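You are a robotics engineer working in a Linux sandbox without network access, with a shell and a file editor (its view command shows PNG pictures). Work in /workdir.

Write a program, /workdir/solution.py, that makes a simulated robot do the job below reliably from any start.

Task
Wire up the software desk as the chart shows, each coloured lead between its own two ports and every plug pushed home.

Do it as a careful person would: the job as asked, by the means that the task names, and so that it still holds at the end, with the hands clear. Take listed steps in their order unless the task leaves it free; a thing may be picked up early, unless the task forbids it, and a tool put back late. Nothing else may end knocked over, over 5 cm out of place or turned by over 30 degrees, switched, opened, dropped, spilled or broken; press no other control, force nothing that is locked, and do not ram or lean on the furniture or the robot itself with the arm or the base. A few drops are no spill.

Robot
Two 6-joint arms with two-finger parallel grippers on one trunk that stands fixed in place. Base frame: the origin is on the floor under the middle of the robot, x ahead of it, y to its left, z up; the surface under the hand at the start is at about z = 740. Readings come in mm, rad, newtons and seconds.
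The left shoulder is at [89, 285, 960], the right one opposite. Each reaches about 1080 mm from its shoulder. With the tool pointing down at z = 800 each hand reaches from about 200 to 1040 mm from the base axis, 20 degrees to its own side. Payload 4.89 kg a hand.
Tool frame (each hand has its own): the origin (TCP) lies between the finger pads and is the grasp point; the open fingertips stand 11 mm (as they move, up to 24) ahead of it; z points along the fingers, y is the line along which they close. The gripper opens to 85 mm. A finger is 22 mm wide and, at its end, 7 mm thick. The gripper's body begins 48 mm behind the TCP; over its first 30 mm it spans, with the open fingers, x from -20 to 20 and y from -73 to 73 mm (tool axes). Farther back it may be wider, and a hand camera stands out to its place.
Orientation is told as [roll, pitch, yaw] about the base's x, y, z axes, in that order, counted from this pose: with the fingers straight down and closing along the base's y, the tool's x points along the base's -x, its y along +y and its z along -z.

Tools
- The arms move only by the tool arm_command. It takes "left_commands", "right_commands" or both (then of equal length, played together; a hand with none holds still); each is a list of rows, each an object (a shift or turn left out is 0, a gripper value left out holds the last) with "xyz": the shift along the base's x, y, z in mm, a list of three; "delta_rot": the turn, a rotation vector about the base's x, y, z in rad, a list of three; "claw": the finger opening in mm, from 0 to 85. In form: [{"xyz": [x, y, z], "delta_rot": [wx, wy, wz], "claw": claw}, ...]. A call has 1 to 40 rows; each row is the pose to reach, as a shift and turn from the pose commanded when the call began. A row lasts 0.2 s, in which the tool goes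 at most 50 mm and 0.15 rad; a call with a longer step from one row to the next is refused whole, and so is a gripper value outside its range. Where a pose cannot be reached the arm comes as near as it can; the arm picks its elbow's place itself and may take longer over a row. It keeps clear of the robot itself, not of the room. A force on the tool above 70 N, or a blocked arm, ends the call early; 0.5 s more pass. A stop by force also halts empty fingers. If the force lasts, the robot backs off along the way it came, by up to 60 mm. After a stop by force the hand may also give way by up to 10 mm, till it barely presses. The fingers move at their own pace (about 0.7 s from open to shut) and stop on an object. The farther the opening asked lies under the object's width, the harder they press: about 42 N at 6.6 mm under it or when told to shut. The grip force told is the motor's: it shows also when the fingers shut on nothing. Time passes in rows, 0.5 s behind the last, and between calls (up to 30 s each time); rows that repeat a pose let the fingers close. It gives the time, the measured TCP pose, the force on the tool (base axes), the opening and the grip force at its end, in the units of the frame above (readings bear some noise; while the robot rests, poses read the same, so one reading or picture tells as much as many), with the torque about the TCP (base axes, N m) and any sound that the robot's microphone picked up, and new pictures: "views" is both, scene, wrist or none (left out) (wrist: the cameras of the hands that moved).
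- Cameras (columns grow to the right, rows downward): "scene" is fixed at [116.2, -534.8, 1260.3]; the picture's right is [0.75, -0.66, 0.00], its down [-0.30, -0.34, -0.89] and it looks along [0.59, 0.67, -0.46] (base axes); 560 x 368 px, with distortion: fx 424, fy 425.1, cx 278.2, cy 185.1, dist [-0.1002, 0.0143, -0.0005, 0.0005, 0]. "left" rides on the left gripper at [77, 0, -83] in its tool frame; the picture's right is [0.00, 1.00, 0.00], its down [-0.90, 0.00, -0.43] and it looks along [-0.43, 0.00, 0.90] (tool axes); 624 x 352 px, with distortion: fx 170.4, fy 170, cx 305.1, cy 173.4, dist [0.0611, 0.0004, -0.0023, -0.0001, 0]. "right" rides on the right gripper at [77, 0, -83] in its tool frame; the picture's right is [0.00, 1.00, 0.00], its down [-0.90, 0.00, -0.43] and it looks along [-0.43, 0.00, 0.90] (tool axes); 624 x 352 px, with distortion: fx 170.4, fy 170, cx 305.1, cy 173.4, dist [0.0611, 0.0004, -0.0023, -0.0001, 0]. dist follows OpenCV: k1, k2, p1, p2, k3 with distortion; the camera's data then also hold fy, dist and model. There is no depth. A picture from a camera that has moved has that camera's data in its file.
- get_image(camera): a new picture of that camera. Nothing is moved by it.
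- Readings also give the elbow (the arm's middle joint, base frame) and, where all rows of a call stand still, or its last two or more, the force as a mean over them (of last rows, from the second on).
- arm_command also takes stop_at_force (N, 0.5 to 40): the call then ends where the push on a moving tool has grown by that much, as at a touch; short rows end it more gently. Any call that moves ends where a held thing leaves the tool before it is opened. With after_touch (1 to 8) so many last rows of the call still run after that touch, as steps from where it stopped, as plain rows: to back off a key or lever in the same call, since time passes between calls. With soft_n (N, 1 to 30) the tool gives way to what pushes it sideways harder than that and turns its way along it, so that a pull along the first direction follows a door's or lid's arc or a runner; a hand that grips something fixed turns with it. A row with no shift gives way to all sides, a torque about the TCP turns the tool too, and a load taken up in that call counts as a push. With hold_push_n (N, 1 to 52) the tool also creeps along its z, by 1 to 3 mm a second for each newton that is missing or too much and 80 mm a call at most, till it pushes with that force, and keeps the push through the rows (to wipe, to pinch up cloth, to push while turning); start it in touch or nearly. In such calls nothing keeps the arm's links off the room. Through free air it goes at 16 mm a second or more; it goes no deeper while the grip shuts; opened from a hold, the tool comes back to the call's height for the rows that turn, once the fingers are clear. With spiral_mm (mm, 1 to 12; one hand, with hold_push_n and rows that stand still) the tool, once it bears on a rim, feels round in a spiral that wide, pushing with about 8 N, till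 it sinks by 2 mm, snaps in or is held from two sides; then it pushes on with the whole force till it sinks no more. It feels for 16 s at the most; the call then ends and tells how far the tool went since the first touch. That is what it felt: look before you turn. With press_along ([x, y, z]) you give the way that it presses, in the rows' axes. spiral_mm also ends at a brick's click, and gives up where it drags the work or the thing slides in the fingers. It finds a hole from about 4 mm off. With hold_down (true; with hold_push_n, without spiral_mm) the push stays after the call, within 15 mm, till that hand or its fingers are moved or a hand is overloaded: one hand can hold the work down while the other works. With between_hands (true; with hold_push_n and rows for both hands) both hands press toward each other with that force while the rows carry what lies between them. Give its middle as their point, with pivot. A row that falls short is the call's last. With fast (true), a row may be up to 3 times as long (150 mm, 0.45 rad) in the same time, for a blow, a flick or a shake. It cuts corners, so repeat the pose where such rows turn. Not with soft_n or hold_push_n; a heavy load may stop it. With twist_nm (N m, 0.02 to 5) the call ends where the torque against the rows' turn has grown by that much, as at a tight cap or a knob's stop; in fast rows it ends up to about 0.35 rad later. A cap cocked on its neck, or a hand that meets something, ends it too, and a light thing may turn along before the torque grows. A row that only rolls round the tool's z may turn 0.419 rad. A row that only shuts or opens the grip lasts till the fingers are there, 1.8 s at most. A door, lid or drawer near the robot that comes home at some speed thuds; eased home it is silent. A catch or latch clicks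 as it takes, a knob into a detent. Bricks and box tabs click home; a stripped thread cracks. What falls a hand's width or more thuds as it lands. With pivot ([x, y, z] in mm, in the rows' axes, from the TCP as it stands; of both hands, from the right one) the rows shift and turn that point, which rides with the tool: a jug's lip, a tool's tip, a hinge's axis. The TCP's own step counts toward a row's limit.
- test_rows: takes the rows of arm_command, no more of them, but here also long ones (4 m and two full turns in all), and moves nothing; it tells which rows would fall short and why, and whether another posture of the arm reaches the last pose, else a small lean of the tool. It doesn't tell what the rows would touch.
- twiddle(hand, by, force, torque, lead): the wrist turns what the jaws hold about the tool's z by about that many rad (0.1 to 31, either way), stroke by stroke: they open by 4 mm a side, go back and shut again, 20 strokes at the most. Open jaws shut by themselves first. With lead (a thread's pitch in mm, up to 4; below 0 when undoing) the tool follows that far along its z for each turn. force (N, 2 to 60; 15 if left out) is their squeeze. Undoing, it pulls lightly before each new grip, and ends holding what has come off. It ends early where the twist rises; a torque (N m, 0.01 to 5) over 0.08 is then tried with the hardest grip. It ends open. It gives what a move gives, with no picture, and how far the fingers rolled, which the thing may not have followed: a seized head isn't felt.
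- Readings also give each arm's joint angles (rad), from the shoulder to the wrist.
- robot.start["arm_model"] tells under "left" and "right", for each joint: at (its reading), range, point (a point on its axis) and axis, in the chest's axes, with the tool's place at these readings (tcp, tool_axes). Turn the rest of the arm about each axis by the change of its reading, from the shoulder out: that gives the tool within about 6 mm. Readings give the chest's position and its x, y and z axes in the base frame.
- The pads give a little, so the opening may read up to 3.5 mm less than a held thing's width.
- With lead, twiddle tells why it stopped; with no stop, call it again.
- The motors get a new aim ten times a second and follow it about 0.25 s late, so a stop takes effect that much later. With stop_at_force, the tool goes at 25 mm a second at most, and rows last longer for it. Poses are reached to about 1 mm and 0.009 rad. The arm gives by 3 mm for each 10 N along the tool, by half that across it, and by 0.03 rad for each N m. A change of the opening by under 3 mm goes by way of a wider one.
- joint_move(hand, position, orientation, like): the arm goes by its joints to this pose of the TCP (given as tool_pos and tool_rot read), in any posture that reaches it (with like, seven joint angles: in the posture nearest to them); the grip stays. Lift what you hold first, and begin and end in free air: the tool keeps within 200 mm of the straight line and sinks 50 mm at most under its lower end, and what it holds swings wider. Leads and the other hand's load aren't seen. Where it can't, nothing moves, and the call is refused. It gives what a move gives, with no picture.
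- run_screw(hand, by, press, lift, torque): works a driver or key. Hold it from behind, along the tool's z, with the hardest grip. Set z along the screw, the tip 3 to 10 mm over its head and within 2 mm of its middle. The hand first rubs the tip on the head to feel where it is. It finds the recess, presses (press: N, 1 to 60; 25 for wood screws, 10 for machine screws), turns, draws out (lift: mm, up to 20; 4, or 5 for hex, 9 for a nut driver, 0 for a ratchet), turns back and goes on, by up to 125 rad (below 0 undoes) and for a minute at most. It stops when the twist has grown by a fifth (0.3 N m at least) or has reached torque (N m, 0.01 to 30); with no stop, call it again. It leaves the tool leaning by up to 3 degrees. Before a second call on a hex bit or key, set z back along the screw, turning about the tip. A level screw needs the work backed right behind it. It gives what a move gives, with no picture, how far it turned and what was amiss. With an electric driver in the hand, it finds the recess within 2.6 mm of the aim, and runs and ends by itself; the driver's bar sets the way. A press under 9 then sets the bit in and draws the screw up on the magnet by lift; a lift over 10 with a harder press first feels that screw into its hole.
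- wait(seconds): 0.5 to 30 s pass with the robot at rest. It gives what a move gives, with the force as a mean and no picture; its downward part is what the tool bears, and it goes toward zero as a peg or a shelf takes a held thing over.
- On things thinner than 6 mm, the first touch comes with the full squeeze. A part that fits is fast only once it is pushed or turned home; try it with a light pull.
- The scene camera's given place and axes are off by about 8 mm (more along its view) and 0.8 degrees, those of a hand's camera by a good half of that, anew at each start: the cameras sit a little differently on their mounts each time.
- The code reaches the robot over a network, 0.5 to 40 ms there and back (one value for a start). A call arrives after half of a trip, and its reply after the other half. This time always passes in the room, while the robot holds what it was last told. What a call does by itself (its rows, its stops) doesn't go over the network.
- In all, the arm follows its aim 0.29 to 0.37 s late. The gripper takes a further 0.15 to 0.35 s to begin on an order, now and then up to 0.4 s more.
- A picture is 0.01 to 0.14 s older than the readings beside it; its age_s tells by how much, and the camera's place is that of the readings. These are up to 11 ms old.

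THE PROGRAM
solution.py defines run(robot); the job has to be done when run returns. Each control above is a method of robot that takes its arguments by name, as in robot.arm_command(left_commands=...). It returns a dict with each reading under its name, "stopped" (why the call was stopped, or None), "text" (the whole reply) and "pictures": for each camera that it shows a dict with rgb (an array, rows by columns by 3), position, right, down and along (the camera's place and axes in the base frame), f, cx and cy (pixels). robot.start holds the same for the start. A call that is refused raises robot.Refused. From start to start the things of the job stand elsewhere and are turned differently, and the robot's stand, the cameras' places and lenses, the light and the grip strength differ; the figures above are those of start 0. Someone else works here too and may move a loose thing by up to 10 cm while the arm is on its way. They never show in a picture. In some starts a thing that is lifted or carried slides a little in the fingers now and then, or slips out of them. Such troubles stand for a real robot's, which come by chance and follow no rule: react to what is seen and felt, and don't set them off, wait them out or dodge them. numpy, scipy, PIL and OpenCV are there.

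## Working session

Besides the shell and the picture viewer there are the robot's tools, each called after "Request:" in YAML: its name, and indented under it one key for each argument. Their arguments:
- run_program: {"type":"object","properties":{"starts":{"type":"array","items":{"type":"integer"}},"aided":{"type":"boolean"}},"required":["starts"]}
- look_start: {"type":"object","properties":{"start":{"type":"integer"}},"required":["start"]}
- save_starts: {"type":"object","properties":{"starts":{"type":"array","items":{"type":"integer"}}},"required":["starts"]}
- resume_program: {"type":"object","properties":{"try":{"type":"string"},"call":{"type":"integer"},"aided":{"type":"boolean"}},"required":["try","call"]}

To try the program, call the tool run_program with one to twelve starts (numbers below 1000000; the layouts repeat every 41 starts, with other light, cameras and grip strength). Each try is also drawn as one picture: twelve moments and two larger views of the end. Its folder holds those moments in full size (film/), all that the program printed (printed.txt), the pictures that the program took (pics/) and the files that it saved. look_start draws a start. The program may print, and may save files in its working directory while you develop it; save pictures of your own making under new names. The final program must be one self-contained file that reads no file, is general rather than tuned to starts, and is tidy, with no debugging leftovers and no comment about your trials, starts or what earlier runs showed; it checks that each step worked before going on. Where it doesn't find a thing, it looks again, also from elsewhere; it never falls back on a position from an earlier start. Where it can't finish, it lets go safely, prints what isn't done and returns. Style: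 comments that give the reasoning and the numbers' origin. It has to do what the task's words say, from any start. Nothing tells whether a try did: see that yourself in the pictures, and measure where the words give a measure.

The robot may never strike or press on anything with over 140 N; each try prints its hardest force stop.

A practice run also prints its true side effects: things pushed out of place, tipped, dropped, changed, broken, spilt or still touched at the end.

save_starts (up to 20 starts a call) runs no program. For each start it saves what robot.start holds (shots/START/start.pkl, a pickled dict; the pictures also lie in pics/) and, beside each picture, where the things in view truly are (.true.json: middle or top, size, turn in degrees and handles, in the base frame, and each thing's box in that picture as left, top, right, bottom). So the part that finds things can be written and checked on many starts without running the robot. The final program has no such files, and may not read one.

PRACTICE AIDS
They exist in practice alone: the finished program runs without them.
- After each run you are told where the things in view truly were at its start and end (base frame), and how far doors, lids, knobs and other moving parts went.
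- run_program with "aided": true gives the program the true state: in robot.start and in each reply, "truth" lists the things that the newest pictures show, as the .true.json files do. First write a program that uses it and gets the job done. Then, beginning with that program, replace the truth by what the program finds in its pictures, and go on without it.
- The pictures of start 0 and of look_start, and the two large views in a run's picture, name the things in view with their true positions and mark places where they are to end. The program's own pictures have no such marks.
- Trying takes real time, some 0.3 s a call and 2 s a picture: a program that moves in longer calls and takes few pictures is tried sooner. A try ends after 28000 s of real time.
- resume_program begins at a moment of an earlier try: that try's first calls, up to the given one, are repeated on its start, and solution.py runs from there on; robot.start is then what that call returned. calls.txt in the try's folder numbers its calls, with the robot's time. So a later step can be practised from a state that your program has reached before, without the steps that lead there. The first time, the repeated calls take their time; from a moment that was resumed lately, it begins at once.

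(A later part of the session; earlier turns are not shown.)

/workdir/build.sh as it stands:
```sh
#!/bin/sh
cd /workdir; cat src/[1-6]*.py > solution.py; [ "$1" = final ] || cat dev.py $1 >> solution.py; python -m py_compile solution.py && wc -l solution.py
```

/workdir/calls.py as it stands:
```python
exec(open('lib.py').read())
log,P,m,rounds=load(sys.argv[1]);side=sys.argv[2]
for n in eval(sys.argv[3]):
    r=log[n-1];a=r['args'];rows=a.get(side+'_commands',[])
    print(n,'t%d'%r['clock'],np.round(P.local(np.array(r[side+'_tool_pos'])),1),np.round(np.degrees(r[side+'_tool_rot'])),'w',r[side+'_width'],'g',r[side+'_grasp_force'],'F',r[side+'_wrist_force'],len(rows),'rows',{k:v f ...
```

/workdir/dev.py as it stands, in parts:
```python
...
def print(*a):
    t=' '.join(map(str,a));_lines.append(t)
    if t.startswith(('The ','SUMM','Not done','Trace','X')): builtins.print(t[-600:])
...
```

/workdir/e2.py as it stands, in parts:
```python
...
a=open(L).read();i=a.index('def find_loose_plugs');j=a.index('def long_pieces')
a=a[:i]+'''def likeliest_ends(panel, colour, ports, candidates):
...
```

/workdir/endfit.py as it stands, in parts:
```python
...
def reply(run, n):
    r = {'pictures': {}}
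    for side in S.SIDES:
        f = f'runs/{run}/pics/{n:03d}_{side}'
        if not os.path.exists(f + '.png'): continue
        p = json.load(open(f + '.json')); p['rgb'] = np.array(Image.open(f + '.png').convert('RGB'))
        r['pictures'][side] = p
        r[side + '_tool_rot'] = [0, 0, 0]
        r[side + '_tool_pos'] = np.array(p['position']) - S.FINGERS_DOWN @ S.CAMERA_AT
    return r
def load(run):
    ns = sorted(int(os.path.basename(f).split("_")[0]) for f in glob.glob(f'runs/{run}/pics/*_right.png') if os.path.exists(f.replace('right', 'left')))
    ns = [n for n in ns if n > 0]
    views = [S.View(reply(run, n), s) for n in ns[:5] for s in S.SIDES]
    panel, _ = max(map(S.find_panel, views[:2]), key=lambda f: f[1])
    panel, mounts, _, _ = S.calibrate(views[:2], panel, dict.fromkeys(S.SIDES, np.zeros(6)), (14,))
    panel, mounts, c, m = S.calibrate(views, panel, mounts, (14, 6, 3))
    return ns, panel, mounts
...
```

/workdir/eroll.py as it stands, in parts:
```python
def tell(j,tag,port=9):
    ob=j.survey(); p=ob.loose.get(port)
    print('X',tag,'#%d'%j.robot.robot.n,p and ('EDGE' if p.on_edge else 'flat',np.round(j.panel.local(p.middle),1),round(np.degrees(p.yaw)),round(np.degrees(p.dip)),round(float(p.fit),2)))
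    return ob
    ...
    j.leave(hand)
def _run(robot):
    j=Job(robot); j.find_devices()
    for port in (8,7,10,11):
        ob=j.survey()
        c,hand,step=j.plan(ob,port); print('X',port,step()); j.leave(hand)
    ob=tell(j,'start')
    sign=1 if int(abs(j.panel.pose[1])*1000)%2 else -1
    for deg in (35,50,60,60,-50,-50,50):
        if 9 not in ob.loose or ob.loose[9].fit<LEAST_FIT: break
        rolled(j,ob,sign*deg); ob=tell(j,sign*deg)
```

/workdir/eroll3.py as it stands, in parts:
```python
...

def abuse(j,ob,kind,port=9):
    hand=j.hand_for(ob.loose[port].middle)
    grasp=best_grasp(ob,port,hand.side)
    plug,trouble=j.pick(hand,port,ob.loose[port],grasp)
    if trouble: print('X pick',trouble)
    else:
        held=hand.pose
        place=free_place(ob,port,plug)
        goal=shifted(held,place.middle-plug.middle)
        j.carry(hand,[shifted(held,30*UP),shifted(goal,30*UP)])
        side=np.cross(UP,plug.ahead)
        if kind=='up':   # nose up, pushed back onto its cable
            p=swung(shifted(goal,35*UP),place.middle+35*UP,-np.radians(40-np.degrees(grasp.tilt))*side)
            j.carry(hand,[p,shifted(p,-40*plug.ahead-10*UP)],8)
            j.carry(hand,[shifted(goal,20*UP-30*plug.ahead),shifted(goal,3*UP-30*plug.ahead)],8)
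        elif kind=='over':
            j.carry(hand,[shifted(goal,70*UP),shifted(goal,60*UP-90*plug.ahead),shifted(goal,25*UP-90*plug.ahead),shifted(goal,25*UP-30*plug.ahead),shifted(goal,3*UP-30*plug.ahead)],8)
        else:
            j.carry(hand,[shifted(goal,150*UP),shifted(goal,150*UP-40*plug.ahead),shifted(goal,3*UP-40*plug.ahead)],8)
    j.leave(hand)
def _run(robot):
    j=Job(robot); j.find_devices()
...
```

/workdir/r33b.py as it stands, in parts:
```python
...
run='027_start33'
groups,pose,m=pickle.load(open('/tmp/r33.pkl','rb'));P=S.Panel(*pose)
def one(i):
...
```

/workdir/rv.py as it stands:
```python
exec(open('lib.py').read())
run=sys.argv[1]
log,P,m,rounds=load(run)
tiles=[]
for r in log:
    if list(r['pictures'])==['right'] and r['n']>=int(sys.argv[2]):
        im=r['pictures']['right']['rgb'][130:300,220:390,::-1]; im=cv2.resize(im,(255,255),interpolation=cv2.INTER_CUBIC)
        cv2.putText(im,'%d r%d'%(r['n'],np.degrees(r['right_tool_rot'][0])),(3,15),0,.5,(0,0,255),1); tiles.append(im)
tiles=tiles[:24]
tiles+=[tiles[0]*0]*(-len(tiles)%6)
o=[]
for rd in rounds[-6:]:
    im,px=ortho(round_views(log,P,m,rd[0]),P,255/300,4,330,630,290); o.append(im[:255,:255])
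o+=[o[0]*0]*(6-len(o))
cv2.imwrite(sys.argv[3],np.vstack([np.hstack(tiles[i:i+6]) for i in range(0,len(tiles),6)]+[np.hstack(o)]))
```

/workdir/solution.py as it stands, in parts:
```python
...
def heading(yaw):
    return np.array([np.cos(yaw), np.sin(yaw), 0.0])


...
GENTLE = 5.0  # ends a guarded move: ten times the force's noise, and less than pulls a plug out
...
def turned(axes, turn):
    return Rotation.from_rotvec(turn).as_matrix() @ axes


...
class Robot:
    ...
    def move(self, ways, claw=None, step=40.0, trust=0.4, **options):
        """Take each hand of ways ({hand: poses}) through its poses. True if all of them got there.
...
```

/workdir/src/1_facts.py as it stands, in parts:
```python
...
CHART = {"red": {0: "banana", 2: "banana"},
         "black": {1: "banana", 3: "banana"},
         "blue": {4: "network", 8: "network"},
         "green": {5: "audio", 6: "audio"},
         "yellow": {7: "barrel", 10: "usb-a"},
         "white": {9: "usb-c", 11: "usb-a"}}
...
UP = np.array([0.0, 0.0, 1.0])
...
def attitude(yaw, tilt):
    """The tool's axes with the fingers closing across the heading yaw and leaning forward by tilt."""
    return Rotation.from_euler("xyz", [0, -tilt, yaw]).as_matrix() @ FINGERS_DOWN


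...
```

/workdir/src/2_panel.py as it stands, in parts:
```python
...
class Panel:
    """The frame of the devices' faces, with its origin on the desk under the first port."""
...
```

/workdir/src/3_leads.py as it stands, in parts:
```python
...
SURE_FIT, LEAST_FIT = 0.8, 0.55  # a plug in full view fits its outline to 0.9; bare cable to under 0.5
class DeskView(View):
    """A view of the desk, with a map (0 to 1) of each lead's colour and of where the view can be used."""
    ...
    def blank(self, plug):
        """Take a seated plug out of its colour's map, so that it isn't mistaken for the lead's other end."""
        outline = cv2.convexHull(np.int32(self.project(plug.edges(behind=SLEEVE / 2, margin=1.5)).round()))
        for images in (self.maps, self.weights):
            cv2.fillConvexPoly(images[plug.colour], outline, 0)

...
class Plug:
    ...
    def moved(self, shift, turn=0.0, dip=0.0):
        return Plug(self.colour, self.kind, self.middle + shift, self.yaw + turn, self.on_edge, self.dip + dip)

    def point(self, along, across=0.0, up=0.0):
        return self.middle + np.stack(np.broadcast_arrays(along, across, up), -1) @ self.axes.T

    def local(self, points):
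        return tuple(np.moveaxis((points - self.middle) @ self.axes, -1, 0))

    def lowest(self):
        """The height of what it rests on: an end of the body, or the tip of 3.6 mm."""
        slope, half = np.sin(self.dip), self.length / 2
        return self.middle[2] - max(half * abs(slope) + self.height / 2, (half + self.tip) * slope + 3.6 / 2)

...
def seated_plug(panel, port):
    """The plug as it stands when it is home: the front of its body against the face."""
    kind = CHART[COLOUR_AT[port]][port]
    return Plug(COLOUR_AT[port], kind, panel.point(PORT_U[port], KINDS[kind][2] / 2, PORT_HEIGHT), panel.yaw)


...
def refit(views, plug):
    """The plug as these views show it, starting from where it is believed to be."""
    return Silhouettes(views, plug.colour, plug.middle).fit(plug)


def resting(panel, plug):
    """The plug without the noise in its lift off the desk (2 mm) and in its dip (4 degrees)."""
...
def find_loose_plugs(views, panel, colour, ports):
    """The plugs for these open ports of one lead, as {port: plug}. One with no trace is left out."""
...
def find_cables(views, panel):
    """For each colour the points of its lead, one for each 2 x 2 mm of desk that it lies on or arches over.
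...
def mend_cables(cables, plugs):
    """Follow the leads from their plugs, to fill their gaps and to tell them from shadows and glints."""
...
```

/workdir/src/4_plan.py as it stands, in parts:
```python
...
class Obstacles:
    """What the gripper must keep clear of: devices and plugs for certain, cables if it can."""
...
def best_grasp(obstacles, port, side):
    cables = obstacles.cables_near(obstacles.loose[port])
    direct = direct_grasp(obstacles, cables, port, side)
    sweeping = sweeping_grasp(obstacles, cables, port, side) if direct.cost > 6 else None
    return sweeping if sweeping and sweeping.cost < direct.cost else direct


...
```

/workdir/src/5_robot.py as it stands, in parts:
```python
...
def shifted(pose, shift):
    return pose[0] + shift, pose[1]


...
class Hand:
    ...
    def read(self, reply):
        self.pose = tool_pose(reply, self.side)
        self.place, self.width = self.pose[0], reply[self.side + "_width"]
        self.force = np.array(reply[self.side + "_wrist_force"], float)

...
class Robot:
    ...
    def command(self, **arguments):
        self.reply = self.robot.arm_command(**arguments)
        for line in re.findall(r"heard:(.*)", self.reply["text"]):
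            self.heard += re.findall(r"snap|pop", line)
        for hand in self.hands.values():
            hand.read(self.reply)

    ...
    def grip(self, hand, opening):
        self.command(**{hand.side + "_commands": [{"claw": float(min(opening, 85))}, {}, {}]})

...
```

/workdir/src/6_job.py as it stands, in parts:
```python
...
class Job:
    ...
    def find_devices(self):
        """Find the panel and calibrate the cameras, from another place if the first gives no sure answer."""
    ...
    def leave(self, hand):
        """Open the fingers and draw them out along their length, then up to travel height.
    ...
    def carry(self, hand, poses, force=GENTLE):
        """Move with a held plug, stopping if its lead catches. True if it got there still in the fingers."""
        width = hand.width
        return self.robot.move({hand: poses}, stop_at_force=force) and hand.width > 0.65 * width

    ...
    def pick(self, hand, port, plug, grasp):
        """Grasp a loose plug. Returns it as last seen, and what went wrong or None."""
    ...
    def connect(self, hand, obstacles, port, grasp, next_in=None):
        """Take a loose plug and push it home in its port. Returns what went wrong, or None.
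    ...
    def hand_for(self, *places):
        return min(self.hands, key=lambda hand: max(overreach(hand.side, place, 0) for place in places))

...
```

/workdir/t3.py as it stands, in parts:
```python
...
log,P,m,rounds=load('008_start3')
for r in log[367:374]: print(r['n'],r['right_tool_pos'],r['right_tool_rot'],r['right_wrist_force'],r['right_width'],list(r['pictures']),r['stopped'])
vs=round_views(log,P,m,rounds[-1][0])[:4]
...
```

Request:
run_program:
  starts: [74,115,156,197]
  aided: true

```text
start 74: the program ran to its end; ended at 558 s after 164 calls; force stops 0; side effects: none; picture: runs/032_start74/film.png
truly, at the start (base frame, mm): red patch lead middle [681.0, 238.0, 743.0]; red banana plug middle [804.0, 233.0, 745.0], turned -98.0 degrees; red banana plug middle [798.0, 189.0, 745.0], turned -98.0 degrees; black patch lead middle [654.0, 430.0, 743.0]; black banana plug middle [777.0, 396.0, 745.0], turned -121.0 degrees; black banana plug middle [755.0, 359.0, 745.0], turned -121.0 degrees; blue patch lead middle [658.0, 114.0, 743.0]; blue network plug middle [779.0, 92.0, 745.0], turned -111.0 degrees; blue network plug middle [764.0, 51.0, 745.0], turned -111.0 degrees; green patch lead middle [611.0, 199.0, 742.0]; green audio plug middle [735.0, 194.0, 744.0], turned -103.0 degrees; green audio plug middle [726.0, 151.0, 744.0], turned -103.0 degrees; yellow patch lead middle [678.0, -120.0, 742.0]; yellow barrel plug middle [801.0, -106.0, 745.0], turned -102.0 degrees; yellow usb plug middle [792.0, -149.0, 744.0], turned -102.0 degrees; white patch lead middle [596.0, -27.0, 742.0]
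truly, at the end (base frame, mm): red patch lead middle [681.0, 238.0, 743.0]; red banana plug middle [804.0, 233.0, 745.0], turned -98.0 degrees; red banana plug middle [798.0, 189.0, 745.0], turned -98.0 degrees; black patch lead middle [654.0, 430.0, 743.0]; black banana plug middle [777.0, 396.0, 745.0], turned -121.0 degrees; black banana plug middle [755.0, 359.0, 745.0], turned -121.0 degrees; blue patch lead middle [715.0, 77.0, 756.0]; blue network plug middle [823.0, 185.0, 772.0], turned -89.0 degrees; blue network plug middle [823.0, -30.0, 772.0], turned -90.0 degrees; green patch lead middle [611.0, 199.0, 742.0]; green audio plug middle [735.0, 194.0, 744.0], turned -103.0 degrees; green audio plug middle [726.0, 151.0, 744.0], turned -103.0 degrees; yellow patch lead middle [716.0, -80.0, 760.0]; yellow barrel plug middle [821.0, 35.0, 772.0], turned -90.0 degrees; yellow usb plug middle [820.0, -143.0, 772.0], turned -90.0 degrees; white patch lead middle [684.0, -135.0, 749.0]
X start #96 ('flat', array([416.9,  89.8,   4.6]), 36, 7, 0.63)
X ('_connect', 'it did not snap home') #115 ('flat', array([448.5,  57.8,   3.2]), 13, 0, 0.92)
X ('_connect', 'it did not snap home') #131 ('flat', array([443.7,  58.3,   3.2]), 13, 0, 0.91)
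X ('_connect', 'it did not snap home') #148 ('flat', array([440.5,  67.2,   3.2]), 14, 0, 0.91)
X ('_connect', 'it did not snap home') #164 ('flat', array([440.3,  67.9,   3.2]), 12, 0, 0.91)
SUMMARY seated 5 tries {} tows 0 pops 0 clock 557 real 920 cpu 144

start 115: the program ran to its end; ended at 570 s after 160 calls; force stops 0; side effects: none; picture: runs/032_start115/film.png
truly, at the start (base frame, mm): red patch lead middle [681.0, 238.0, 743.0]; red banana plug middle [804.0, 233.0, 745.0], turned -98.0 degrees; red banana plug middle [798.0, 189.0, 745.0], turned -98.0 degrees; black patch lead middle [654.0, 430.0, 743.0]; black banana plug middle [777.0, 396.0, 745.0], turned -121.0 degrees; black banana plug middle [755.0, 359.0, 745.0], turned -121.0 degrees; blue patch lead middle [658.0, 114.0, 743.0]; blue network plug middle [779.0, 92.0, 745.0], turned -111.0 degrees; blue network plug middle [764.0, 51.0, 745.0], turned -111.0 degrees; green patch lead middle [611.0, 199.0, 742.0]; green audio plug middle [735.0, 194.0, 744.0], turned -103.0 degrees; green audio plug middle [726.0, 151.0, 744.0], turned -103.0 degrees; yellow patch lead middle [678.0, -120.0, 742.0]; yellow barrel plug middle [801.0, -106.0, 745.0], turned -102.0 degrees; yellow usb plug middle [792.0, -149.0, 744.0], turned -102.0 degrees; white patch lead middle [596.0, -27.0, 742.0]
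truly, at the end (base frame, mm): red patch lead middle [681.0, 238.0, 743.0]; red banana plug middle [804.0, 233.0, 745.0], turned -98.0 degrees; red banana plug middle [798.0, 189.0, 745.0], turned -98.0 degrees; black patch lead middle [654.0, 430.0, 743.0]; black banana plug middle [777.0, 396.0, 745.0], turned -121.0 degrees; black banana plug middle [755.0, 359.0, 745.0], turned -121.0 degrees; blue patch lead middle [715.0, 77.0, 756.0]; blue network plug middle [823.0, 185.0, 772.0], turned -90.0 degrees; blue network plug middle [823.0, -30.0, 772.0], turned -90.0 degrees; green patch lead middle [611.0, 199.0, 742.0]; green audio plug middle [735.0, 194.0, 744.0], turned -103.0 degrees; green audio plug middle [726.0, 151.0, 744.0], turned -103.0 degrees; yellow patch lead middle [717.0, -81.0, 759.0]; yellow barrel plug middle [821.0, 35.0, 772.0], turned -90.0 degrees; yellow usb plug middle [820.0, -143.0, 772.0], turned -90.0 degrees; white patch lead middle [682.0, -140.0, 749.0]
X start #88 ('flat', array([420.2,  97.5,   4.7]), 38, 7, 0.64)
X ('_connect', 'it did not snap home') #108 ('flat', array([452.3,  60.6,   5.4]), 13, 0, 0.92)
X ('_connect', 'it did not snap home') #127 ('flat', array([441.4,  68.1,   5.3]), 16, 0, 0.92)
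X ('_connect', 'it did not snap home') #143 ('flat', array([438.1,  71.4,   3.2]), 18, 0, 0.91)
X ('_connect', 'it did not snap home') #160 ('flat', array([437.5,  75.4,   3.2]), 18, 0, 0.92)
SUMMARY seated 5 tries {} tows 0 pops 0 clock 570 real 938 cpu 149

start 156: the program ran to its end; ended at 569 s after 164 calls; force stops 0; side effects: none; picture: runs/032_start156/film.png
truly, at the start (base frame, mm): red patch lead middle [681.0, 238.0, 743.0]; red banana plug middle [804.0, 233.0, 745.0], turned -98.0 degrees; red banana plug middle [798.0, 189.0, 745.0], turned -98.0 degrees; black patch lead middle [654.0, 430.0, 743.0]; black banana plug middle [777.0, 396.0, 745.0], turned -121.0 degrees; black banana plug middle [755.0, 359.0, 745.0], turned -121.0 degrees; blue patch lead middle [658.0, 114.0, 743.0]; blue network plug middle [779.0, 92.0, 745.0], turned -111.0 degrees; blue network plug middle [764.0, 51.0, 745.0], turned -111.0 degrees; green patch lead middle [611.0, 199.0, 742.0]; green audio plug middle [735.0, 194.0, 744.0], turned -103.0 degrees; green audio plug middle [726.0, 151.0, 744.0], turned -103.0 degrees; yellow patch lead middle [678.0, -120.0, 742.0]; yellow barrel plug middle [801.0, -106.0, 745.0], turned -102.0 degrees; yellow usb plug middle [792.0, -149.0, 744.0], turned -102.0 degrees; white patch lead middle [596.0, -27.0, 742.0]
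truly, at the end (base frame, mm): red patch lead middle [681.0, 238.0, 743.0]; red banana plug middle [804.0, 233.0, 745.0], turned -98.0 degrees; red banana plug middle [798.0, 189.0, 745.0], turned -98.0 degrees; black patch lead middle [654.0, 430.0, 743.0]; black banana plug middle [777.0, 396.0, 745.0], turned -121.0 degrees; black banana plug middle [755.0, 359.0, 745.0], turned -121.0 degrees; blue patch lead middle [765.0, 37.0, 773.0]; blue network plug middle [823.0, 185.0, 772.0], turned -90.0 degrees; blue network plug middle [823.0, -30.0, 772.0], turned -90.0 degrees; green patch lead middle [611.0, 199.0, 742.0]; green audio plug middle [735.0, 194.0, 744.0], turned -103.0 degrees; green audio plug middle [726.0, 151.0, 744.0], turned -103.0 degrees; yellow patch lead middle [716.0, -79.0, 758.0]; yellow barrel plug middle [821.0, 35.0, 772.0], turned -90.0 degrees; yellow usb plug middle [820.0, -143.0, 772.0], turned -90.0 degrees; white patch lead middle [683.0, -136.0, 749.0]
X start #87 ('flat', array([419.2,  93.3,   4.3]), 40, -5, 0.66)
X ('_connect', 'the fingers closed on 0.0 mm') #108 ('flat', array([406. ,  96.1,   3.2]), 47, 0, 0.57)
X ('_connect', 'it did not snap home') #128 ('flat', array([434.5,  66.2,   5.3]), 21, 0, 0.88)
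X ('_connect', 'it did not snap home') #146 ('flat', array([428. ,  81.8,   6.2]), 25, 0, 0.91)
X ('_connect', 'it did not snap home') #164 ('flat', array([433.2,  72.9,   5.6]), 20, 0, 0.9)
SUMMARY seated 5 tries {} tows 0 pops 0 clock 568 real 965 cpu 159

start 197: the program ran to its end; ended at 559 s after 158 calls; force stops 0; side effects: none; picture: runs/032_start197/film.png
truly, at the start (base frame, mm): red patch lead middle [681.0, 238.0, 743.0]; red banana plug middle [804.0, 233.0, 745.0], turned -98.0 degrees; red banana plug middle [798.0, 189.0, 745.0], turned -98.0 degrees; black patch lead middle [654.0, 430.0, 743.0]; black banana plug middle [777.0, 396.0, 745.0], turned -121.0 degrees; black banana plug middle [755.0, 359.0, 745.0], turned -121.0 degrees; blue patch lead middle [658.0, 114.0, 743.0]; blue network plug middle [779.0, 92.0, 745.0], turned -111.0 degrees; blue network plug middle [764.0, 51.0, 745.0], turned -111.0 degrees; green patch lead middle [611.0, 199.0, 742.0]; green audio plug middle [735.0, 194.0, 744.0], turned -103.0 degrees; green audio plug middle [726.0, 151.0, 744.0], turned -103.0 degrees; yellow patch lead middle [678.0, -120.0, 742.0]; yellow barrel plug middle [801.0, -106.0, 745.0], turned -102.0 degrees; yellow usb plug middle [792.0, -149.0, 744.0], turned -102.0 degrees; white patch lead middle [596.0, -27.0, 742.0]
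truly, at the end (base frame, mm): red patch lead middle [681.0, 238.0, 743.0]; red banana plug middle [804.0, 233.0, 745.0], turned -98.0 degrees; red banana plug middle [798.0, 189.0, 745.0], turned -98.0 degrees; black patch lead middle [654.0, 430.0, 743.0]; black banana plug middle [777.0, 396.0, 745.0], turned -121.0 degrees; black banana plug middle [755.0, 359.0, 745.0], turned -121.0 degrees; blue patch lead middle [715.0, 78.0, 756.0]; blue network plug middle [823.0, 185.0, 772.0], turned -90.0 degrees; blue network plug middle [823.0, -30.0, 772.0], turned -90.0 degrees; green patch lead middle [611.0, 199.0, 742.0]; green audio plug middle [735.0, 194.0, 744.0], turned -103.0 degrees; green audio plug middle [726.0, 151.0, 744.0], turned -103.0 degrees; yellow patch lead middle [717.0, -81.0, 760.0]; yellow barrel plug middle [821.0, 35.0, 772.0], turned -90.0 degrees; yellow usb plug middle [820.0, -143.0, 772.0], turned -89.0 degrees; white patch lead middle [680.0, -142.0, 749.0]
X start #88 ('flat', array([420.5,  95.2,   4.5]), 37, 6, 0.77)
X ('_connect', 'it did not snap home') #108 ('flat', array([452.2,  66.3,   5.5]), 15, 0, 0.91)
X ('_connect', 'it did not snap home') #125 ('flat', array([446. ,  63.2,   3.2]), 14, 0, 0.89)
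X ('_connect', 'it did not snap home') #141 ('flat', array([437.2,  77.9,   5.6]), 16, 0, 0.91)
X ('_connect', 'it did not snap home') #158 ('flat', array([446.4,  78. ,   3.2]), 12, 0, 0.91)
SUMMARY seated 5 tries {} tows 0 pops 0 clock 559 real 936 cpu 149
```

```bash
cd /workdir && sed -n 208,241p runs/027_start33/calls.txt | awk '{printf "%s:%.1f ", $1, $2-p; p=$2}'; echo; python calls.py 032_start115 right "range(88,109)" | cut -c1-170; python - <<'EOF'
s=open('eroll.py').read()
s=s[:s.index('def _run')]+'''
def abuse(j,ob,kind,port=9):
    hand=j.hand_for(ob.loose[port].middle)
    grasp=best_grasp(ob,port,hand.side)
    plug,trouble=j.pick(hand,port,ob.loose[port],grasp)
    if trouble: print('X pick',trouble)
    else:
        held=hand.pose; P=j.panel
        height,tilt,yaw,drop=kind
        top=(P.point(460,70,height),attitude(P.yaw+np.radians(yaw),np.radians(tilt)))
        ok=j.carry(hand,[shifted(held,30*UP),top],4)
        if not drop: j.carry(hand,[(P.point(470,70,45),attitude(P.yaw+np.radians(yaw),0.1))],4)
        j.robot.grip(hand,60); print('X lifted',ok,np.round(P.local(hand.place)))
    j.leave(hand)
def _run(robot):
    j=Job(robot); j.find_devices()
    ob=tell(j,'start')
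    for kind in [(140,0,0,False),(140,-15,-40,False),(120,0,-50,True),(150,20,0,True),(150,0,40,True),(160,-15,-70,True)]:
        if 9 not in ob.loose or ob.loose[9].fit<LEAST_FIT or ob.loose[9].on_edge and ob.loose[9].fit>.72: break
        abuse(j,ob,kind); ob=tell(j,kind)
'''
open('eroll5.py','w').write(s)
EOF
./build.sh eroll5.py
```

```text
208:832.9 209:1.1 210:9.7 211:1.8 212:1.5 213:19.1 214:1.7 215:1.8 216:4.8 217:3.3 218:1.8 219:5.9 220:2.5 221:2.1 222:2.0 223:13.0 224:1.9 225:2.1 226:2.7 227:1.0 228:2.9 229:1.9 230:1.6 231:1.7 232:3.4 233:5.8 234:2.3 235:1.1 236:1.1 237:1.0 238:5.9 239:1.6 240:5.0 241:3.2 
88 t334 [539.6  32.9 170.6] [0. 0. 0.] w 23.7 g 0.1 F [-0.3, -0.6, -0.1] 6 rows {'views': 'wrist'} []  []
89 t351 [433.2 110.2 154. ] [  0. -10.  38.] w 21.7 g 0.0 F [-0.1, 0.5, -0.7] 12 rows {} [22.0]  []
90 t352 [431.  110.3  75.7] [ -0. -10.  38.] w 21.7 g 0.2 F [-0.3, 0.1, -0.1] 5 rows {'views': 'wrist'} []  []
91 t354 [429.2  85.5  69.9] [-0. -0. 35.] w 0.0 g 34.8 F [0.4, 1.0, -0.3] 4 rows {} [0.0]  []
92 t357 [430.1  86.5  34.4] [-0.  0. 35.] w 0.0 g 34.6 F [0.1, 0.0, 0.3] 10 rows {'stop_at_force': 5.0} []  []
93 t359 [421.1 101.2  34.5] [-0.  0. 35.] w 0.0 g 34.7 F [0.0, 0.5, 0.0] 7 rows {'stop_at_force': 5.0} []  []
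94 t360 [422.  100.7  34.7] [-0.  0. 35.] w 0.0 g 34.4 F [0.4, -0.4, -0.9] 2 rows {'stop_at_force': 5.0} []  []
95 t362 [422.  100.7  34.7] [-0.  0. 35.] w 21.9 g 0.2 F [0.3, 0.0, 0.6] 3 rows {} [22.0]  []
96 t363 [424.  102.1  26.3] [ -0. -10.  36.] w 21.9 g 0.0 F [0.2, 0.1, 0.4] 5 rows {'stop_at_force': 5.0} []  []
97 t365 [424.  102.   26.3] [ -0. -10.  36.] w 12.1 g 43.7 F [0.7, 0.4, 0.0] 3 rows {} [0.0]  []
98 t368 [429.3 108.8  80.4] [ -0. -10.  36.] w 12.1 g 43.3 F [0.1, -0.9, -0.3] 5 rows {'stop_at_force': 5.0} []  []
99 t373 [462.3  46.   80.9] [  0. -17.  -0.] w 12.1 g 44.0 F [0.1, -0.3, 0.2] 9 rows {'stop_at_force': 5.0} []  []
100 t376 [463.3  35.   48.5] [  0. -25.  -0.] w 12.1 g 43.9 F [-0.4, 0.2, 0.7] 5 rows {'stop_at_force': 5.0} []  []
101 t378 [463.4  44.8  80. ] [ -0. -17.  -0.] w 12.1 g 43.5 F [0.4, -1.1, -0.4] 6 rows {} []  []
102 t383 [463.6 110.2  80. ] [-35.  -8.  41.] w 12.1 g 43.6 F [0.0, -0.1, -0.1] 13 rows {'stop_at_force': 10.0} []  []
103 t386 [465.1 108.9  38.8] [-35.  -8.  41.] w 12.1 g 44.3 F [-0.9, 0.7, -0.3] 12 rows {'stop_at_force': 5.0} []  []
104 t388 [464.9 108.8  38.8] [-35.  -8.  41.] w 37.7 g 0.0 F [0.0, 0.2, 0.0] 3 rows {} [38.1]  []
105 t394 [448.1 129.7 155.3] [-0. -0. 35.] w 37.7 g 0.1 F [-0.3, -1.0, -1.2] 10 rows {'stop_at_force': 5.0} []  []
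106 t396 [440.3 202.7 171.3] [0. 0. 0.] w 37.7 g 0.1 F [0.5, 0.1, -0.2] 9 rows {'views': 'wrist'} []  []
107 t398 [370.8  74.  170.6] [0. 0. 0.] w 37.7 g 0.0 F [0.4, 0.3, 0.2] 7 rows {'views': 'wrist'} []  []
108 t400 [538.5  33.5 172.8] [-0. -0.  0.] w 37.7 g 0.0 F [0.4, 0.2, -0.8] 6 rows {'views': 'wrist'} []  []
1769 solution.py
```

Request:
resume_program:
  try: "032_start115"
  call: 105
  aided: true

```text
start 115: the program ran to its end; ended at 684 s after 84 calls; force stops 0; side effects: none; picture: runs/033_start115/film.png
truly, at the start (base frame, mm): red patch lead middle [681.0, 238.0, 743.0]; red banana plug middle [804.0, 233.0, 745.0], turned -98.0 degrees; red banana plug middle [798.0, 189.0, 745.0], turned -98.0 degrees; black patch lead middle [654.0, 430.0, 743.0]; black banana plug middle [777.0, 396.0, 745.0], turned -121.0 degrees; black banana plug middle [755.0, 359.0, 745.0], turned -121.0 degrees; blue patch lead middle [658.0, 114.0, 743.0]; blue network plug middle [779.0, 92.0, 745.0], turned -111.0 degrees; blue network plug middle [764.0, 51.0, 745.0], turned -111.0 degrees; green patch lead middle [611.0, 199.0, 742.0]; green audio plug middle [735.0, 194.0, 744.0], turned -103.0 degrees; green audio plug middle [726.0, 151.0, 744.0], turned -103.0 degrees; yellow patch lead middle [678.0, -120.0, 742.0]; yellow barrel plug middle [801.0, -106.0, 745.0], turned -102.0 degrees; yellow usb plug middle [792.0, -149.0, 744.0], turned -102.0 degrees; white patch lead middle [596.0, -27.0, 742.0]
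truly, at the end (base frame, mm): red patch lead middle [681.0, 238.0, 743.0]; red banana plug middle [804.0, 233.0, 745.0], turned -98.0 degrees; red banana plug middle [798.0, 189.0, 745.0], turned -98.0 degrees; black patch lead middle [654.0, 430.0, 743.0]; black banana plug middle [777.0, 396.0, 745.0], turned -121.0 degrees; black banana plug middle [755.0, 359.0, 745.0], turned -121.0 degrees; blue patch lead middle [715.0, 78.0, 756.0]; blue network plug middle [823.0, 185.0, 772.0], turned -90.0 degrees; blue network plug middle [823.0, -30.0, 772.0], turned -90.0 degrees; green patch lead middle [611.0, 199.0, 742.0]; green audio plug middle [735.0, 194.0, 744.0], turned -103.0 degrees; green audio plug middle [726.0, 151.0, 744.0], turned -103.0 degrees; yellow patch lead middle [713.0, -75.0, 759.0]; yellow barrel plug middle [821.0, 35.0, 772.0], turned -90.0 degrees; yellow usb plug middle [819.0, -145.0, 773.0], turned -82.0 degrees; white patch lead middle [715.0, -111.0, 751.0]
X start #13 ('flat', array([448. ,  60.9,   5.4]), 15, 0, 0.92)
X lifted True [470.  71.  46.]
X (140, 0, 0, False) #26 ('flat', array([460.8,  32.9,   3.2]), -3, 0, 0.91)
X lifted True [470.  69.  45.]
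X (140, -15, -40, False) #40 ('flat', array([487.5,  37. ,   6.1]), -59, 0, 0.92)
X lifted True [460.  69. 120.]
X (120, 0, -50, True) #52 ('flat', array([477.4,  19.4,   6.7]), -46, 4, 0.91)
X lifted True [459.  70. 150.]
X (150, 20, 0, True) #64 ('flat', array([506.3,  19.6,   4.6]), -46, 6, 0.9)
X pick something was in the fingers' way
X (150, 0, 40, True) #74 ('flat', array([505.8,  19.1,   6.8]), -48, 7, 0.91)
X pick something was in the fingers' way
X (160, -15, -70, True) #84 ('flat', array([505.9,  19. ,   6.7]), -47, 6, 0.91)
SUMMARY seated 0 tries {} tows 0 pops 0 clock 684 real 392 cpu 92
```

```bash
cd /workdir && ./build.sh final && md5sum solution.py && python - <<'EOF'
s=open('eroll.py').read()
s=s[:s.index('def _run')]+'''
def abuse(j,ob,kind,port=9):
    hand=j.hand_for(ob.loose[port].middle)
    grasp=best_grasp(ob,port,hand.side)
    plug,trouble=j.pick(hand,port,ob.loose[port],grasp)
    if trouble: print('X pick',trouble)
    else:
        held=hand.pose; P=j.panel
        u,out,yaw,roll=kind
        yaw=P.yaw+np.radians(yaw)
        upright=attitude(yaw,grasp.tilt)
        lean=max((np.radians(s*roll)*heading(yaw) for s in (1,-1)),key=lambda l:turned(upright,l)[:,2]@P.inward)
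        at=lambda h,a:(P.point(u,out,h)-20*a[:,2],a)
        ax=turned(upright,lean)
        ok=j.carry(hand,[shifted(held,40*UP),(P.point(470,100,75),held[1]),at(55,upright),at(55,ax)],6)
        j.robot.move({hand:[at(22,ax)]},step=4,stop_at_force=GENTLE,views='wrist')
        print('X down #%d'%j.robot.robot.n,ok,j.robot.reply['stopped'])
    j.leave(hand)
def _run(robot):
    j=Job(robot); j.find_devices()
    ob=tell(j,'start')
    for kind in [(490,90,-80,50),(500,100,-100,55),(470,100,80,50),(490,100,-90,55),(510,110,-110,55)]:
        if 9 not in ob.loose or ob.loose[9].fit<LEAST_FIT or ob.loose[9].on_edge and ob.loose[9].fit>.72: break
        abuse(j,ob,kind); ob=tell(j,kind)
'''
open('eroll6.py','w').write(s)
EOF
./build.sh eroll6.py
```

```text
1663 solution.py
d6cde120dc961da6c2a9d7dd7adb0d6d  solution.py
1773 solution.py
```

Request:
resume_program:
  try: "032_start115"
  call: 105
  aided: true

```text
start 115: the program ran to its end; ended at 672 s after 70 calls; force stops 0; side effects: none; picture: runs/034_start115/film.png
truly, at the start (base frame, mm): red patch lead middle [681.0, 238.0, 743.0]; red banana plug middle [804.0, 233.0, 745.0], turned -98.0 degrees; red banana plug middle [798.0, 189.0, 745.0], turned -98.0 degrees; black patch lead middle [654.0, 430.0, 743.0]; black banana plug middle [777.0, 396.0, 745.0], turned -121.0 degrees; black banana plug middle [755.0, 359.0, 745.0], turned -121.0 degrees; blue patch lead middle [658.0, 114.0, 743.0]; blue network plug middle [779.0, 92.0, 745.0], turned -111.0 degrees; blue network plug middle [764.0, 51.0, 745.0], turned -111.0 degrees; green patch lead middle [611.0, 199.0, 742.0]; green audio plug middle [735.0, 194.0, 744.0], turned -103.0 degrees; green audio plug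 middle [726.0, 151.0, 744.0], turned -103.0 degrees; yellow patch lead middle [678.0, -120.0, 742.0]; yellow barrel plug middle [801.0, -106.0, 745.0], turned -102.0 degrees; yellow usb plug middle [792.0, -149.0, 744.0], turned -102.0 degrees; white patch lead middle [596.0, -27.0, 742.0]
truly, at the end (base frame, mm): red patch lead middle [681.0, 238.0, 743.0]; red banana plug middle [804.0, 233.0, 745.0], turned -98.0 degrees; red banana plug middle [798.0, 189.0, 745.0], turned -98.0 degrees; black patch lead middle [654.0, 430.0, 743.0]; black banana plug middle [777.0, 396.0, 745.0], turned -121.0 degrees; black banana plug middle [755.0, 359.0, 745.0], turned -121.0 degrees; blue patch lead middle [714.0, 81.0, 755.0]; blue network plug middle [823.0, 185.0, 772.0], turned -90.0 degrees; blue network plug middle [822.0, -29.0, 771.0], turned -94.0 degrees; green patch lead middle [611.0, 199.0, 742.0]; green audio plug middle [735.0, 194.0, 744.0], turned -103.0 degrees; green audio plug middle [726.0, 151.0, 744.0], turned -103.0 degrees; yellow patch lead middle [716.0, -78.0, 758.0]; yellow barrel plug middle [821.0, 35.0, 772.0], turned -90.0 degrees; yellow usb plug middle [820.0, -143.0, 772.0], turned -90.0 degrees; white patch lead middle [708.0, -126.0, 750.0]
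X start #13 ('flat', array([447.9,  60.7,   3.2]), 15, 0, 0.92)
X down #20 True None
X (490, 90, -80, 50) #25 ('flat', array([444.9,  30.1,   3.2]), -11, 0, 0.88)
X pick something was in the fingers' way
X (500, 100, -100, 55) #33 ('flat', array([445. ,  29.9,   3.2]), -11, 0, 0.91)
X down #41 True None
X (470, 100, 80, 50) #46 ('flat', array([431.7,  47.7,   5.3]), 40, 0, 0.9)
X down #53 True None
X (490, 100, -90, 55) #58 ('flat', array([470.3,  22.5,   5.8]), -25, 2, 0.91)
X down #65 True None
X (510, 110, -110, 55) #70 ('flat', array([507.5,  16.4,   6. ]), -39, 2, 0.91)
SUMMARY seated 0 tries {} tows 0 pops 0 clock 671 real 409 cpu 80
```

```bash
cd /workdir && python - <<'EOF'
s=open('eroll.py').read()
s=s[:s.index('def _run')]+'''
def abuse(j,ob,kind,port=9):
    hand=j.hand_for(ob.loose[port].middle)
    grasp=best_grasp(ob,port,hand.side)
    plug,trouble=j.pick(hand,port,ob.loose[port],grasp)
    if trouble: print('X pick',trouble)
    else:
        held=hand.pose; P=j.panel
        height,far,end=kind
        at=lambda h,y,out=130:(P.point(470,out,h),attitude(np.radians(y),grasp.tilt))
        ok=j.carry(hand,[shifted(held,40*UP),(P.point(470,130,height),held[1]),at(height,far/2),at(height,far)],6)
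        j.robot.command(**{hand.side+'_commands':[{}]},views='wrist')
        j.carry(hand,[at(height,(far+end)/2),at(height,end),at(60,end,120)],6)
        j.robot.move({hand:[at(held[0][2]-P.desk_z+1,end,120)]},step=4,stop_at_force=GENTLE,views='wrist')
        print('X down #%d'%j.robot.robot.n,ok,j.robot.reply['stopped'])
    j.leave(hand)
def _run(robot):
    j=Job(robot); j.find_devices()
    ob=tell(j,'start')
    for kind in [(140,-150,0),(140,-150,-60),(140,150,0),(140,150,60),(140,-150,-150)]:
        if 9 not in ob.loose or ob.loose[9].fit<LEAST_FIT or ob.loose[9].on_edge and ob.loose[9].fit>.72: break
        abuse(j,ob,kind); ob=tell(j,kind)
'''
open('eroll7.py','w').write(s)
EOF
./build.sh eroll7.py
```

```text
1771 solution.py
```

Request:
resume_program:
  try: "032_start115"
  call: 105
  aided: true

```text
start 115: the program ran to its end; ended at 572 s after 46 calls; force stops 0; side effects: none; picture: runs/035_start115/film.png
truly, at the start (base frame, mm): red patch lead middle [681.0, 238.0, 743.0]; red banana plug middle [804.0, 233.0, 745.0], turned -98.0 degrees; red banana plug middle [798.0, 189.0, 745.0], turned -98.0 degrees; black patch lead middle [654.0, 430.0, 743.0]; black banana plug middle [777.0, 396.0, 745.0], turned -121.0 degrees; black banana plug middle [755.0, 359.0, 745.0], turned -121.0 degrees; blue patch lead middle [658.0, 114.0, 743.0]; blue network plug middle [779.0, 92.0, 745.0], turned -111.0 degrees; blue network plug middle [764.0, 51.0, 745.0], turned -111.0 degrees; green patch lead middle [611.0, 199.0, 742.0]; green audio plug middle [735.0, 194.0, 744.0], turned -103.0 degrees; green audio plug middle [726.0, 151.0, 744.0], turned -103.0 degrees; yellow patch lead middle [678.0, -120.0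, 742.0]; yellow barrel plug middle [801.0, -106.0, 745.0], turned -102.0 degrees; yellow usb plug middle [792.0, -149.0, 744.0], turned -102.0 degrees; white patch lead middle [596.0, -27.0, 742.0]
truly, at the end (base frame, mm): red patch lead middle [681.0, 238.0, 743.0]; red banana plug middle [804.0, 233.0, 745.0], turned -98.0 degrees; red banana plug middle [798.0, 189.0, 745.0], turned -98.0 degrees; black patch lead middle [654.0, 430.0, 743.0]; black banana plug middle [777.0, 396.0, 745.0], turned -121.0 degrees; black banana plug middle [755.0, 359.0, 745.0], turned -121.0 degrees; blue patch lead middle [715.0, 78.0, 756.0]; blue network plug middle [823.0, 185.0, 772.0], turned -90.0 degrees; blue network plug middle [823.0, -30.0, 772.0], turned -90.0 degrees; green patch lead middle [611.0, 199.0, 742.0]; green audio plug middle [735.0, 194.0, 744.0], turned -103.0 degrees; green audio plug middle [726.0, 151.0, 744.0], turned -103.0 degrees; yellow patch lead middle [711.0, -66.0, 755.0]; yellow barrel plug middle [821.0, 35.0, 772.0], turned -90.0 degrees; yellow usb plug middle [820.0, -143.0, 771.0], turned -90.0 degrees; white patch lead middle [732.0, -97.0, 755.0]
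X start #13 ('flat', array([448. ,  60.8,   5.6]), 15, 0, 0.92)
X down #22 True None
X (140, -150, 0) #27 ('flat', array([511.9,  88. ,   9. ]), 16, 15, 0.76)
X down #39 True None
X (140, -150, -60) #46 ('flat', array([483. , 122.9,   9.1]), -60, -11, 0.43)
SUMMARY seated 0 tries {} tows 0 pops 0 clock 572 real 316 cpu 62
```

```bash
cd /workdir && ./build.sh final >/dev/null; python rv.py 035_start115 13 v/a.png
```

```text
(no output)
```

View /workdir/v/a.png

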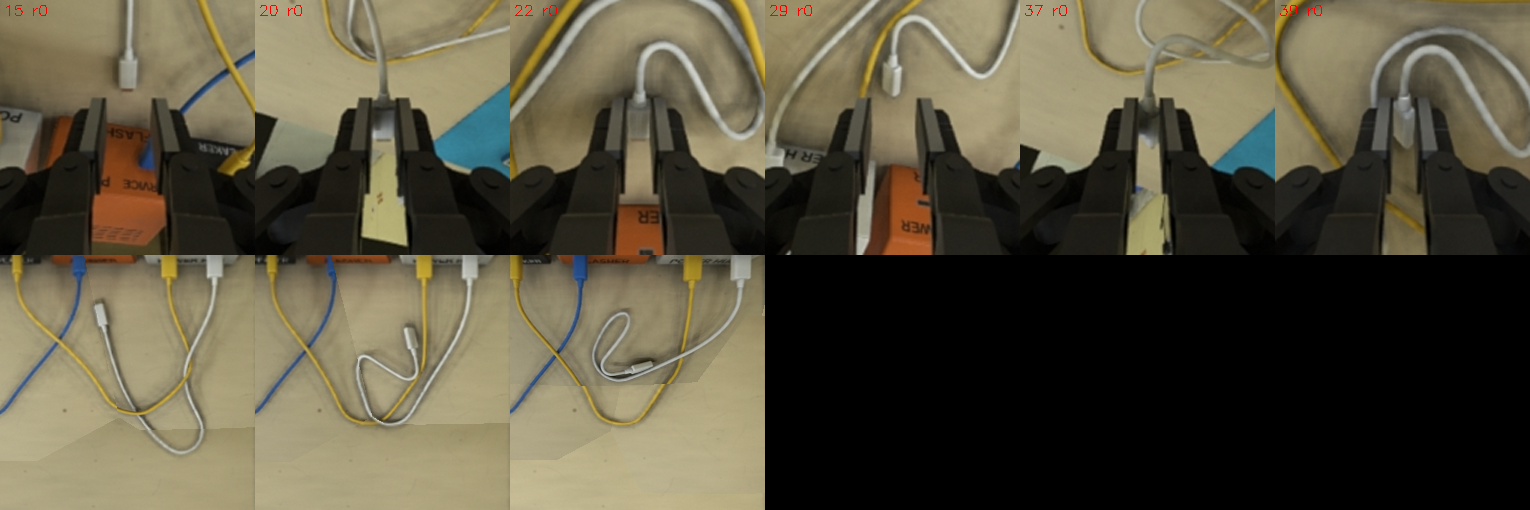

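```bash
cd /workdir && cat > t2.py <<'EOF'
import sys, pickle, numpy as np, cv2, glob
from endfit import *
run='027_start33'
groups,pose,m=pickle.load(open('/tmp/r33.pkl','rb'));P=S.Panel(*pose)
g=groups[12]
vs=[S.DeskView(reply(run,n),s,P,m[s]) for n in g for s in S.SIDES]
seated={0,1,2,3,4,7,8,10,11}
for v in vs:
    for k in seated: v.blank(S.seated_plug(P,k))
loose={}
for c in ('white','green'): loose.update(S.find_loose_plugs(vs,P,c,[k for k in S.CHART[c] if k not in seated]))
ob=S.Obstacles(P,seated,loose,S.mend_cables(S.find_cables(vs,P),list(loose.values())+[S.seated_plug(P,k) for k in seated]))
p=loose[9]; print(np.round(P.local(p.middle),1),np.degrees([p.yaw,p.dip]),p.fit)
gr=S.best_grasp(ob,9,'right'); print(vars(gr))
pic=json.load(open(f'runs/{run}/pics/231_right.json')); print(P.local(np.array(pic['position'])),pic['along'])
r=reply(run,231); 
ax=np.array([pic['right'],pic['down'],pic['along']]).T
tool=ax@np.linalg.inv(np.array([[0,1,0],[-.9,0,-.43],[-.43,0,.9]]).T); u,_,w=np.linalg.svd(tool); tool=u@w
r['right_tool_rot']=Rotation.from_matrix(tool@S.FINGERS_DOWN).as_euler('xyz'); r['right_tool_pos']=np.array(pic['position'])-tool@S.CAMERA_AT
print(np.degrees(r['right_tool_rot']))
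v=S.DeskView(r,'right',P,m['right']); q=S.resting(P,S.refit([v],p)); print(np.round(P.local(q.middle),1),np.degrees([q.yaw,q.dip]),q.fit)
EOF
python t2.py; python - <<'EOF'
s=open('/workdir/eroll.py').read()
s=s[:s.index('def _run')]+'''
def _run(robot):
    j=Job(robot); j.find_devices()
    ob=tell(j,'start')
    for k in range(3):
        p=ob.loose.get(9)
        if not p or p.on_edge and p.fit>.72: break
        q=resting(j.panel,p.moved(0,0,np.radians(-12)-p.dip)); q=q.moved((j.panel.desk_z-q.lowest())*UP); q.fit=max(p.fit,.71); ob.loose[9]=q
        hand=j.hands[1]; r=j.connect(hand,ob,9,best_grasp(ob,9,'right')); j.robot.command(right_commands=[{}],views='wrist'); j.leave(hand); ob=tell(j,r)
'''
open('/workdir/eroll8.py','w').write(s)
EOF
./build.sh eroll8.py
```

```text
[417.1  90.    5.9] [ 35.21599519 -12.86432391] 0.7060324390060578
{'back': np.float64(19.5), 'tilt': np.float64(0.2617993877991494), 'gap': 0.5, 'swivel': np.float64(0.0), 'opening': np.float64(22.0), 'sweep': array([ 6.91992498, -9.80380733,  0.        ]), 'cost': np.float64(8.700139957113684)}
(np.float64(488.2512170955438), np.float64(191.19569351440856), array(132.69834607)) [0.5299, 0.3774, -0.7594]
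[  0.07291283 -15.04893867  35.3623423 ]
[417.6  91.8   5.9] [ 27.00763974 -12.82050723] 0.7354886252204782
1758 solution.py
```

Request:
resume_program:
  try: "032_start115"
  call: 85
  aided: true

```text
start 115: the program ran to its end; ended at 436 s after 32 calls; force stops 0; side effects: none; picture: runs/036_start115/film.png
truly, at the start (base frame, mm): red patch lead middle [681.0, 238.0, 743.0]; red banana plug middle [804.0, 233.0, 745.0], turned -98.0 degrees; red banana plug middle [798.0, 189.0, 745.0], turned -98.0 degrees; black patch lead middle [654.0, 430.0, 743.0]; black banana plug middle [777.0, 396.0, 745.0], turned -121.0 degrees; black banana plug middle [755.0, 359.0, 745.0], turned -121.0 degrees; blue patch lead middle [658.0, 114.0, 743.0]; blue network plug middle [779.0, 92.0, 745.0], turned -111.0 degrees; blue network plug middle [764.0, 51.0, 745.0], turned -111.0 degrees; green patch lead middle [611.0, 199.0, 742.0]; green audio plug middle [735.0, 194.0, 744.0], turned -103.0 degrees; green audio plug middle [726.0, 151.0, 744.0], turned -103.0 degrees; yellow patch lead middle [678.0, -120.0, 742.0]; yellow barrel plug middle [801.0, -106.0, 745.0], turned -102.0 degrees; yellow usb plug middle [792.0, -149.0, 744.0], turned -102.0 degrees; white patch lead middle [596.0, -27.0, 742.0]
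truly, at the end (base frame, mm): red patch lead middle [681.0, 238.0, 743.0]; red banana plug middle [804.0, 233.0, 745.0], turned -98.0 degrees; red banana plug middle [798.0, 189.0, 745.0], turned -98.0 degrees; black patch lead middle [654.0, 430.0, 743.0]; black banana plug middle [777.0, 396.0, 745.0], turned -121.0 degrees; black banana plug middle [755.0, 359.0, 745.0], turned -121.0 degrees; blue patch lead middle [715.0, 78.0, 756.0]; blue network plug middle [823.0, 185.0, 772.0], turned -90.0 degrees; blue network plug middle [823.0, -30.0, 772.0], turned -90.0 degrees; green patch lead middle [611.0, 199.0, 742.0]; green audio plug middle [735.0, 194.0, 744.0], turned -103.0 degrees; green audio plug middle [726.0, 151.0, 744.0], turned -103.0 degrees; yellow patch lead middle [716.0, -80.0, 760.0]; yellow barrel plug middle [821.0, 35.0, 772.0], turned -90.0 degrees; yellow usb plug middle [820.0, -143.0, 772.0], turned -90.0 degrees; white patch lead middle [706.0, -124.0, 757.0]
X start #13 ('flat', array([417.9,  93.5,   3.2]), 38, 0, 0.67)
X None #32 None
SUMMARY seated 1 tries {} tows 0 pops 0 clock 436 real 176 cpu 36
```

```bash
cd /workdir && python - <<'EOF'
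s=open('eroll.py').read()
s=s[:s.index('def _run')]+'''
def abuse(j,ob,kind,port=9):
    hand=j.hands[1]
    grasp=best_grasp(ob,port,hand.side)
    plug,trouble=j.pick(hand,port,ob.loose[port],grasp)
    print('X pick',trouble,hand.width)
    if not trouble:
        held=hand.pose; P=j.panel
        def at(u,out,h,yaw,roll):
            yaw=P.yaw+np.radians(yaw); a=turned(attitude(yaw,grasp.tilt),np.radians(roll)*heading(yaw))
            return P.point(u,out,h)-20*a[:,2],a
        ok=j.carry(hand,[shifted(held,35*UP),at(350,180,45,70,0),at(235,235,45,115,0),at(235,235,45,115,kind)],4)
        ok2=j.carry(hand,[at(340,150,45,60,kind),at(440,90,40,0,kind),at(490,80,40,-50,kind*.8)],4)
        j.robot.move({hand:[at(470,100,22,-20,kind)]},step=4,stop_at_force=GENTLE,views='wrist')
        print('X down #%d'%j.robot.robot.n,ok,ok2,j.robot.reply['stopped'])
    j.leave(hand)
def _run(robot):
    j=Job(robot); j.find_devices()
    ob=tell(j,'start')
    for kind in [-55,-55,55,55]:
        if 9 not in ob.loose or ob.loose[9].fit<LEAST_FIT or ob.loose[9].on_edge and ob.loose[9].fit>.72: break
        abuse(j,ob,kind); ob=tell(j,kind)
'''
open('eroll9.py','w').write(s)
EOF
./build.sh eroll9.py
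```

```text
1771 solution.py
```

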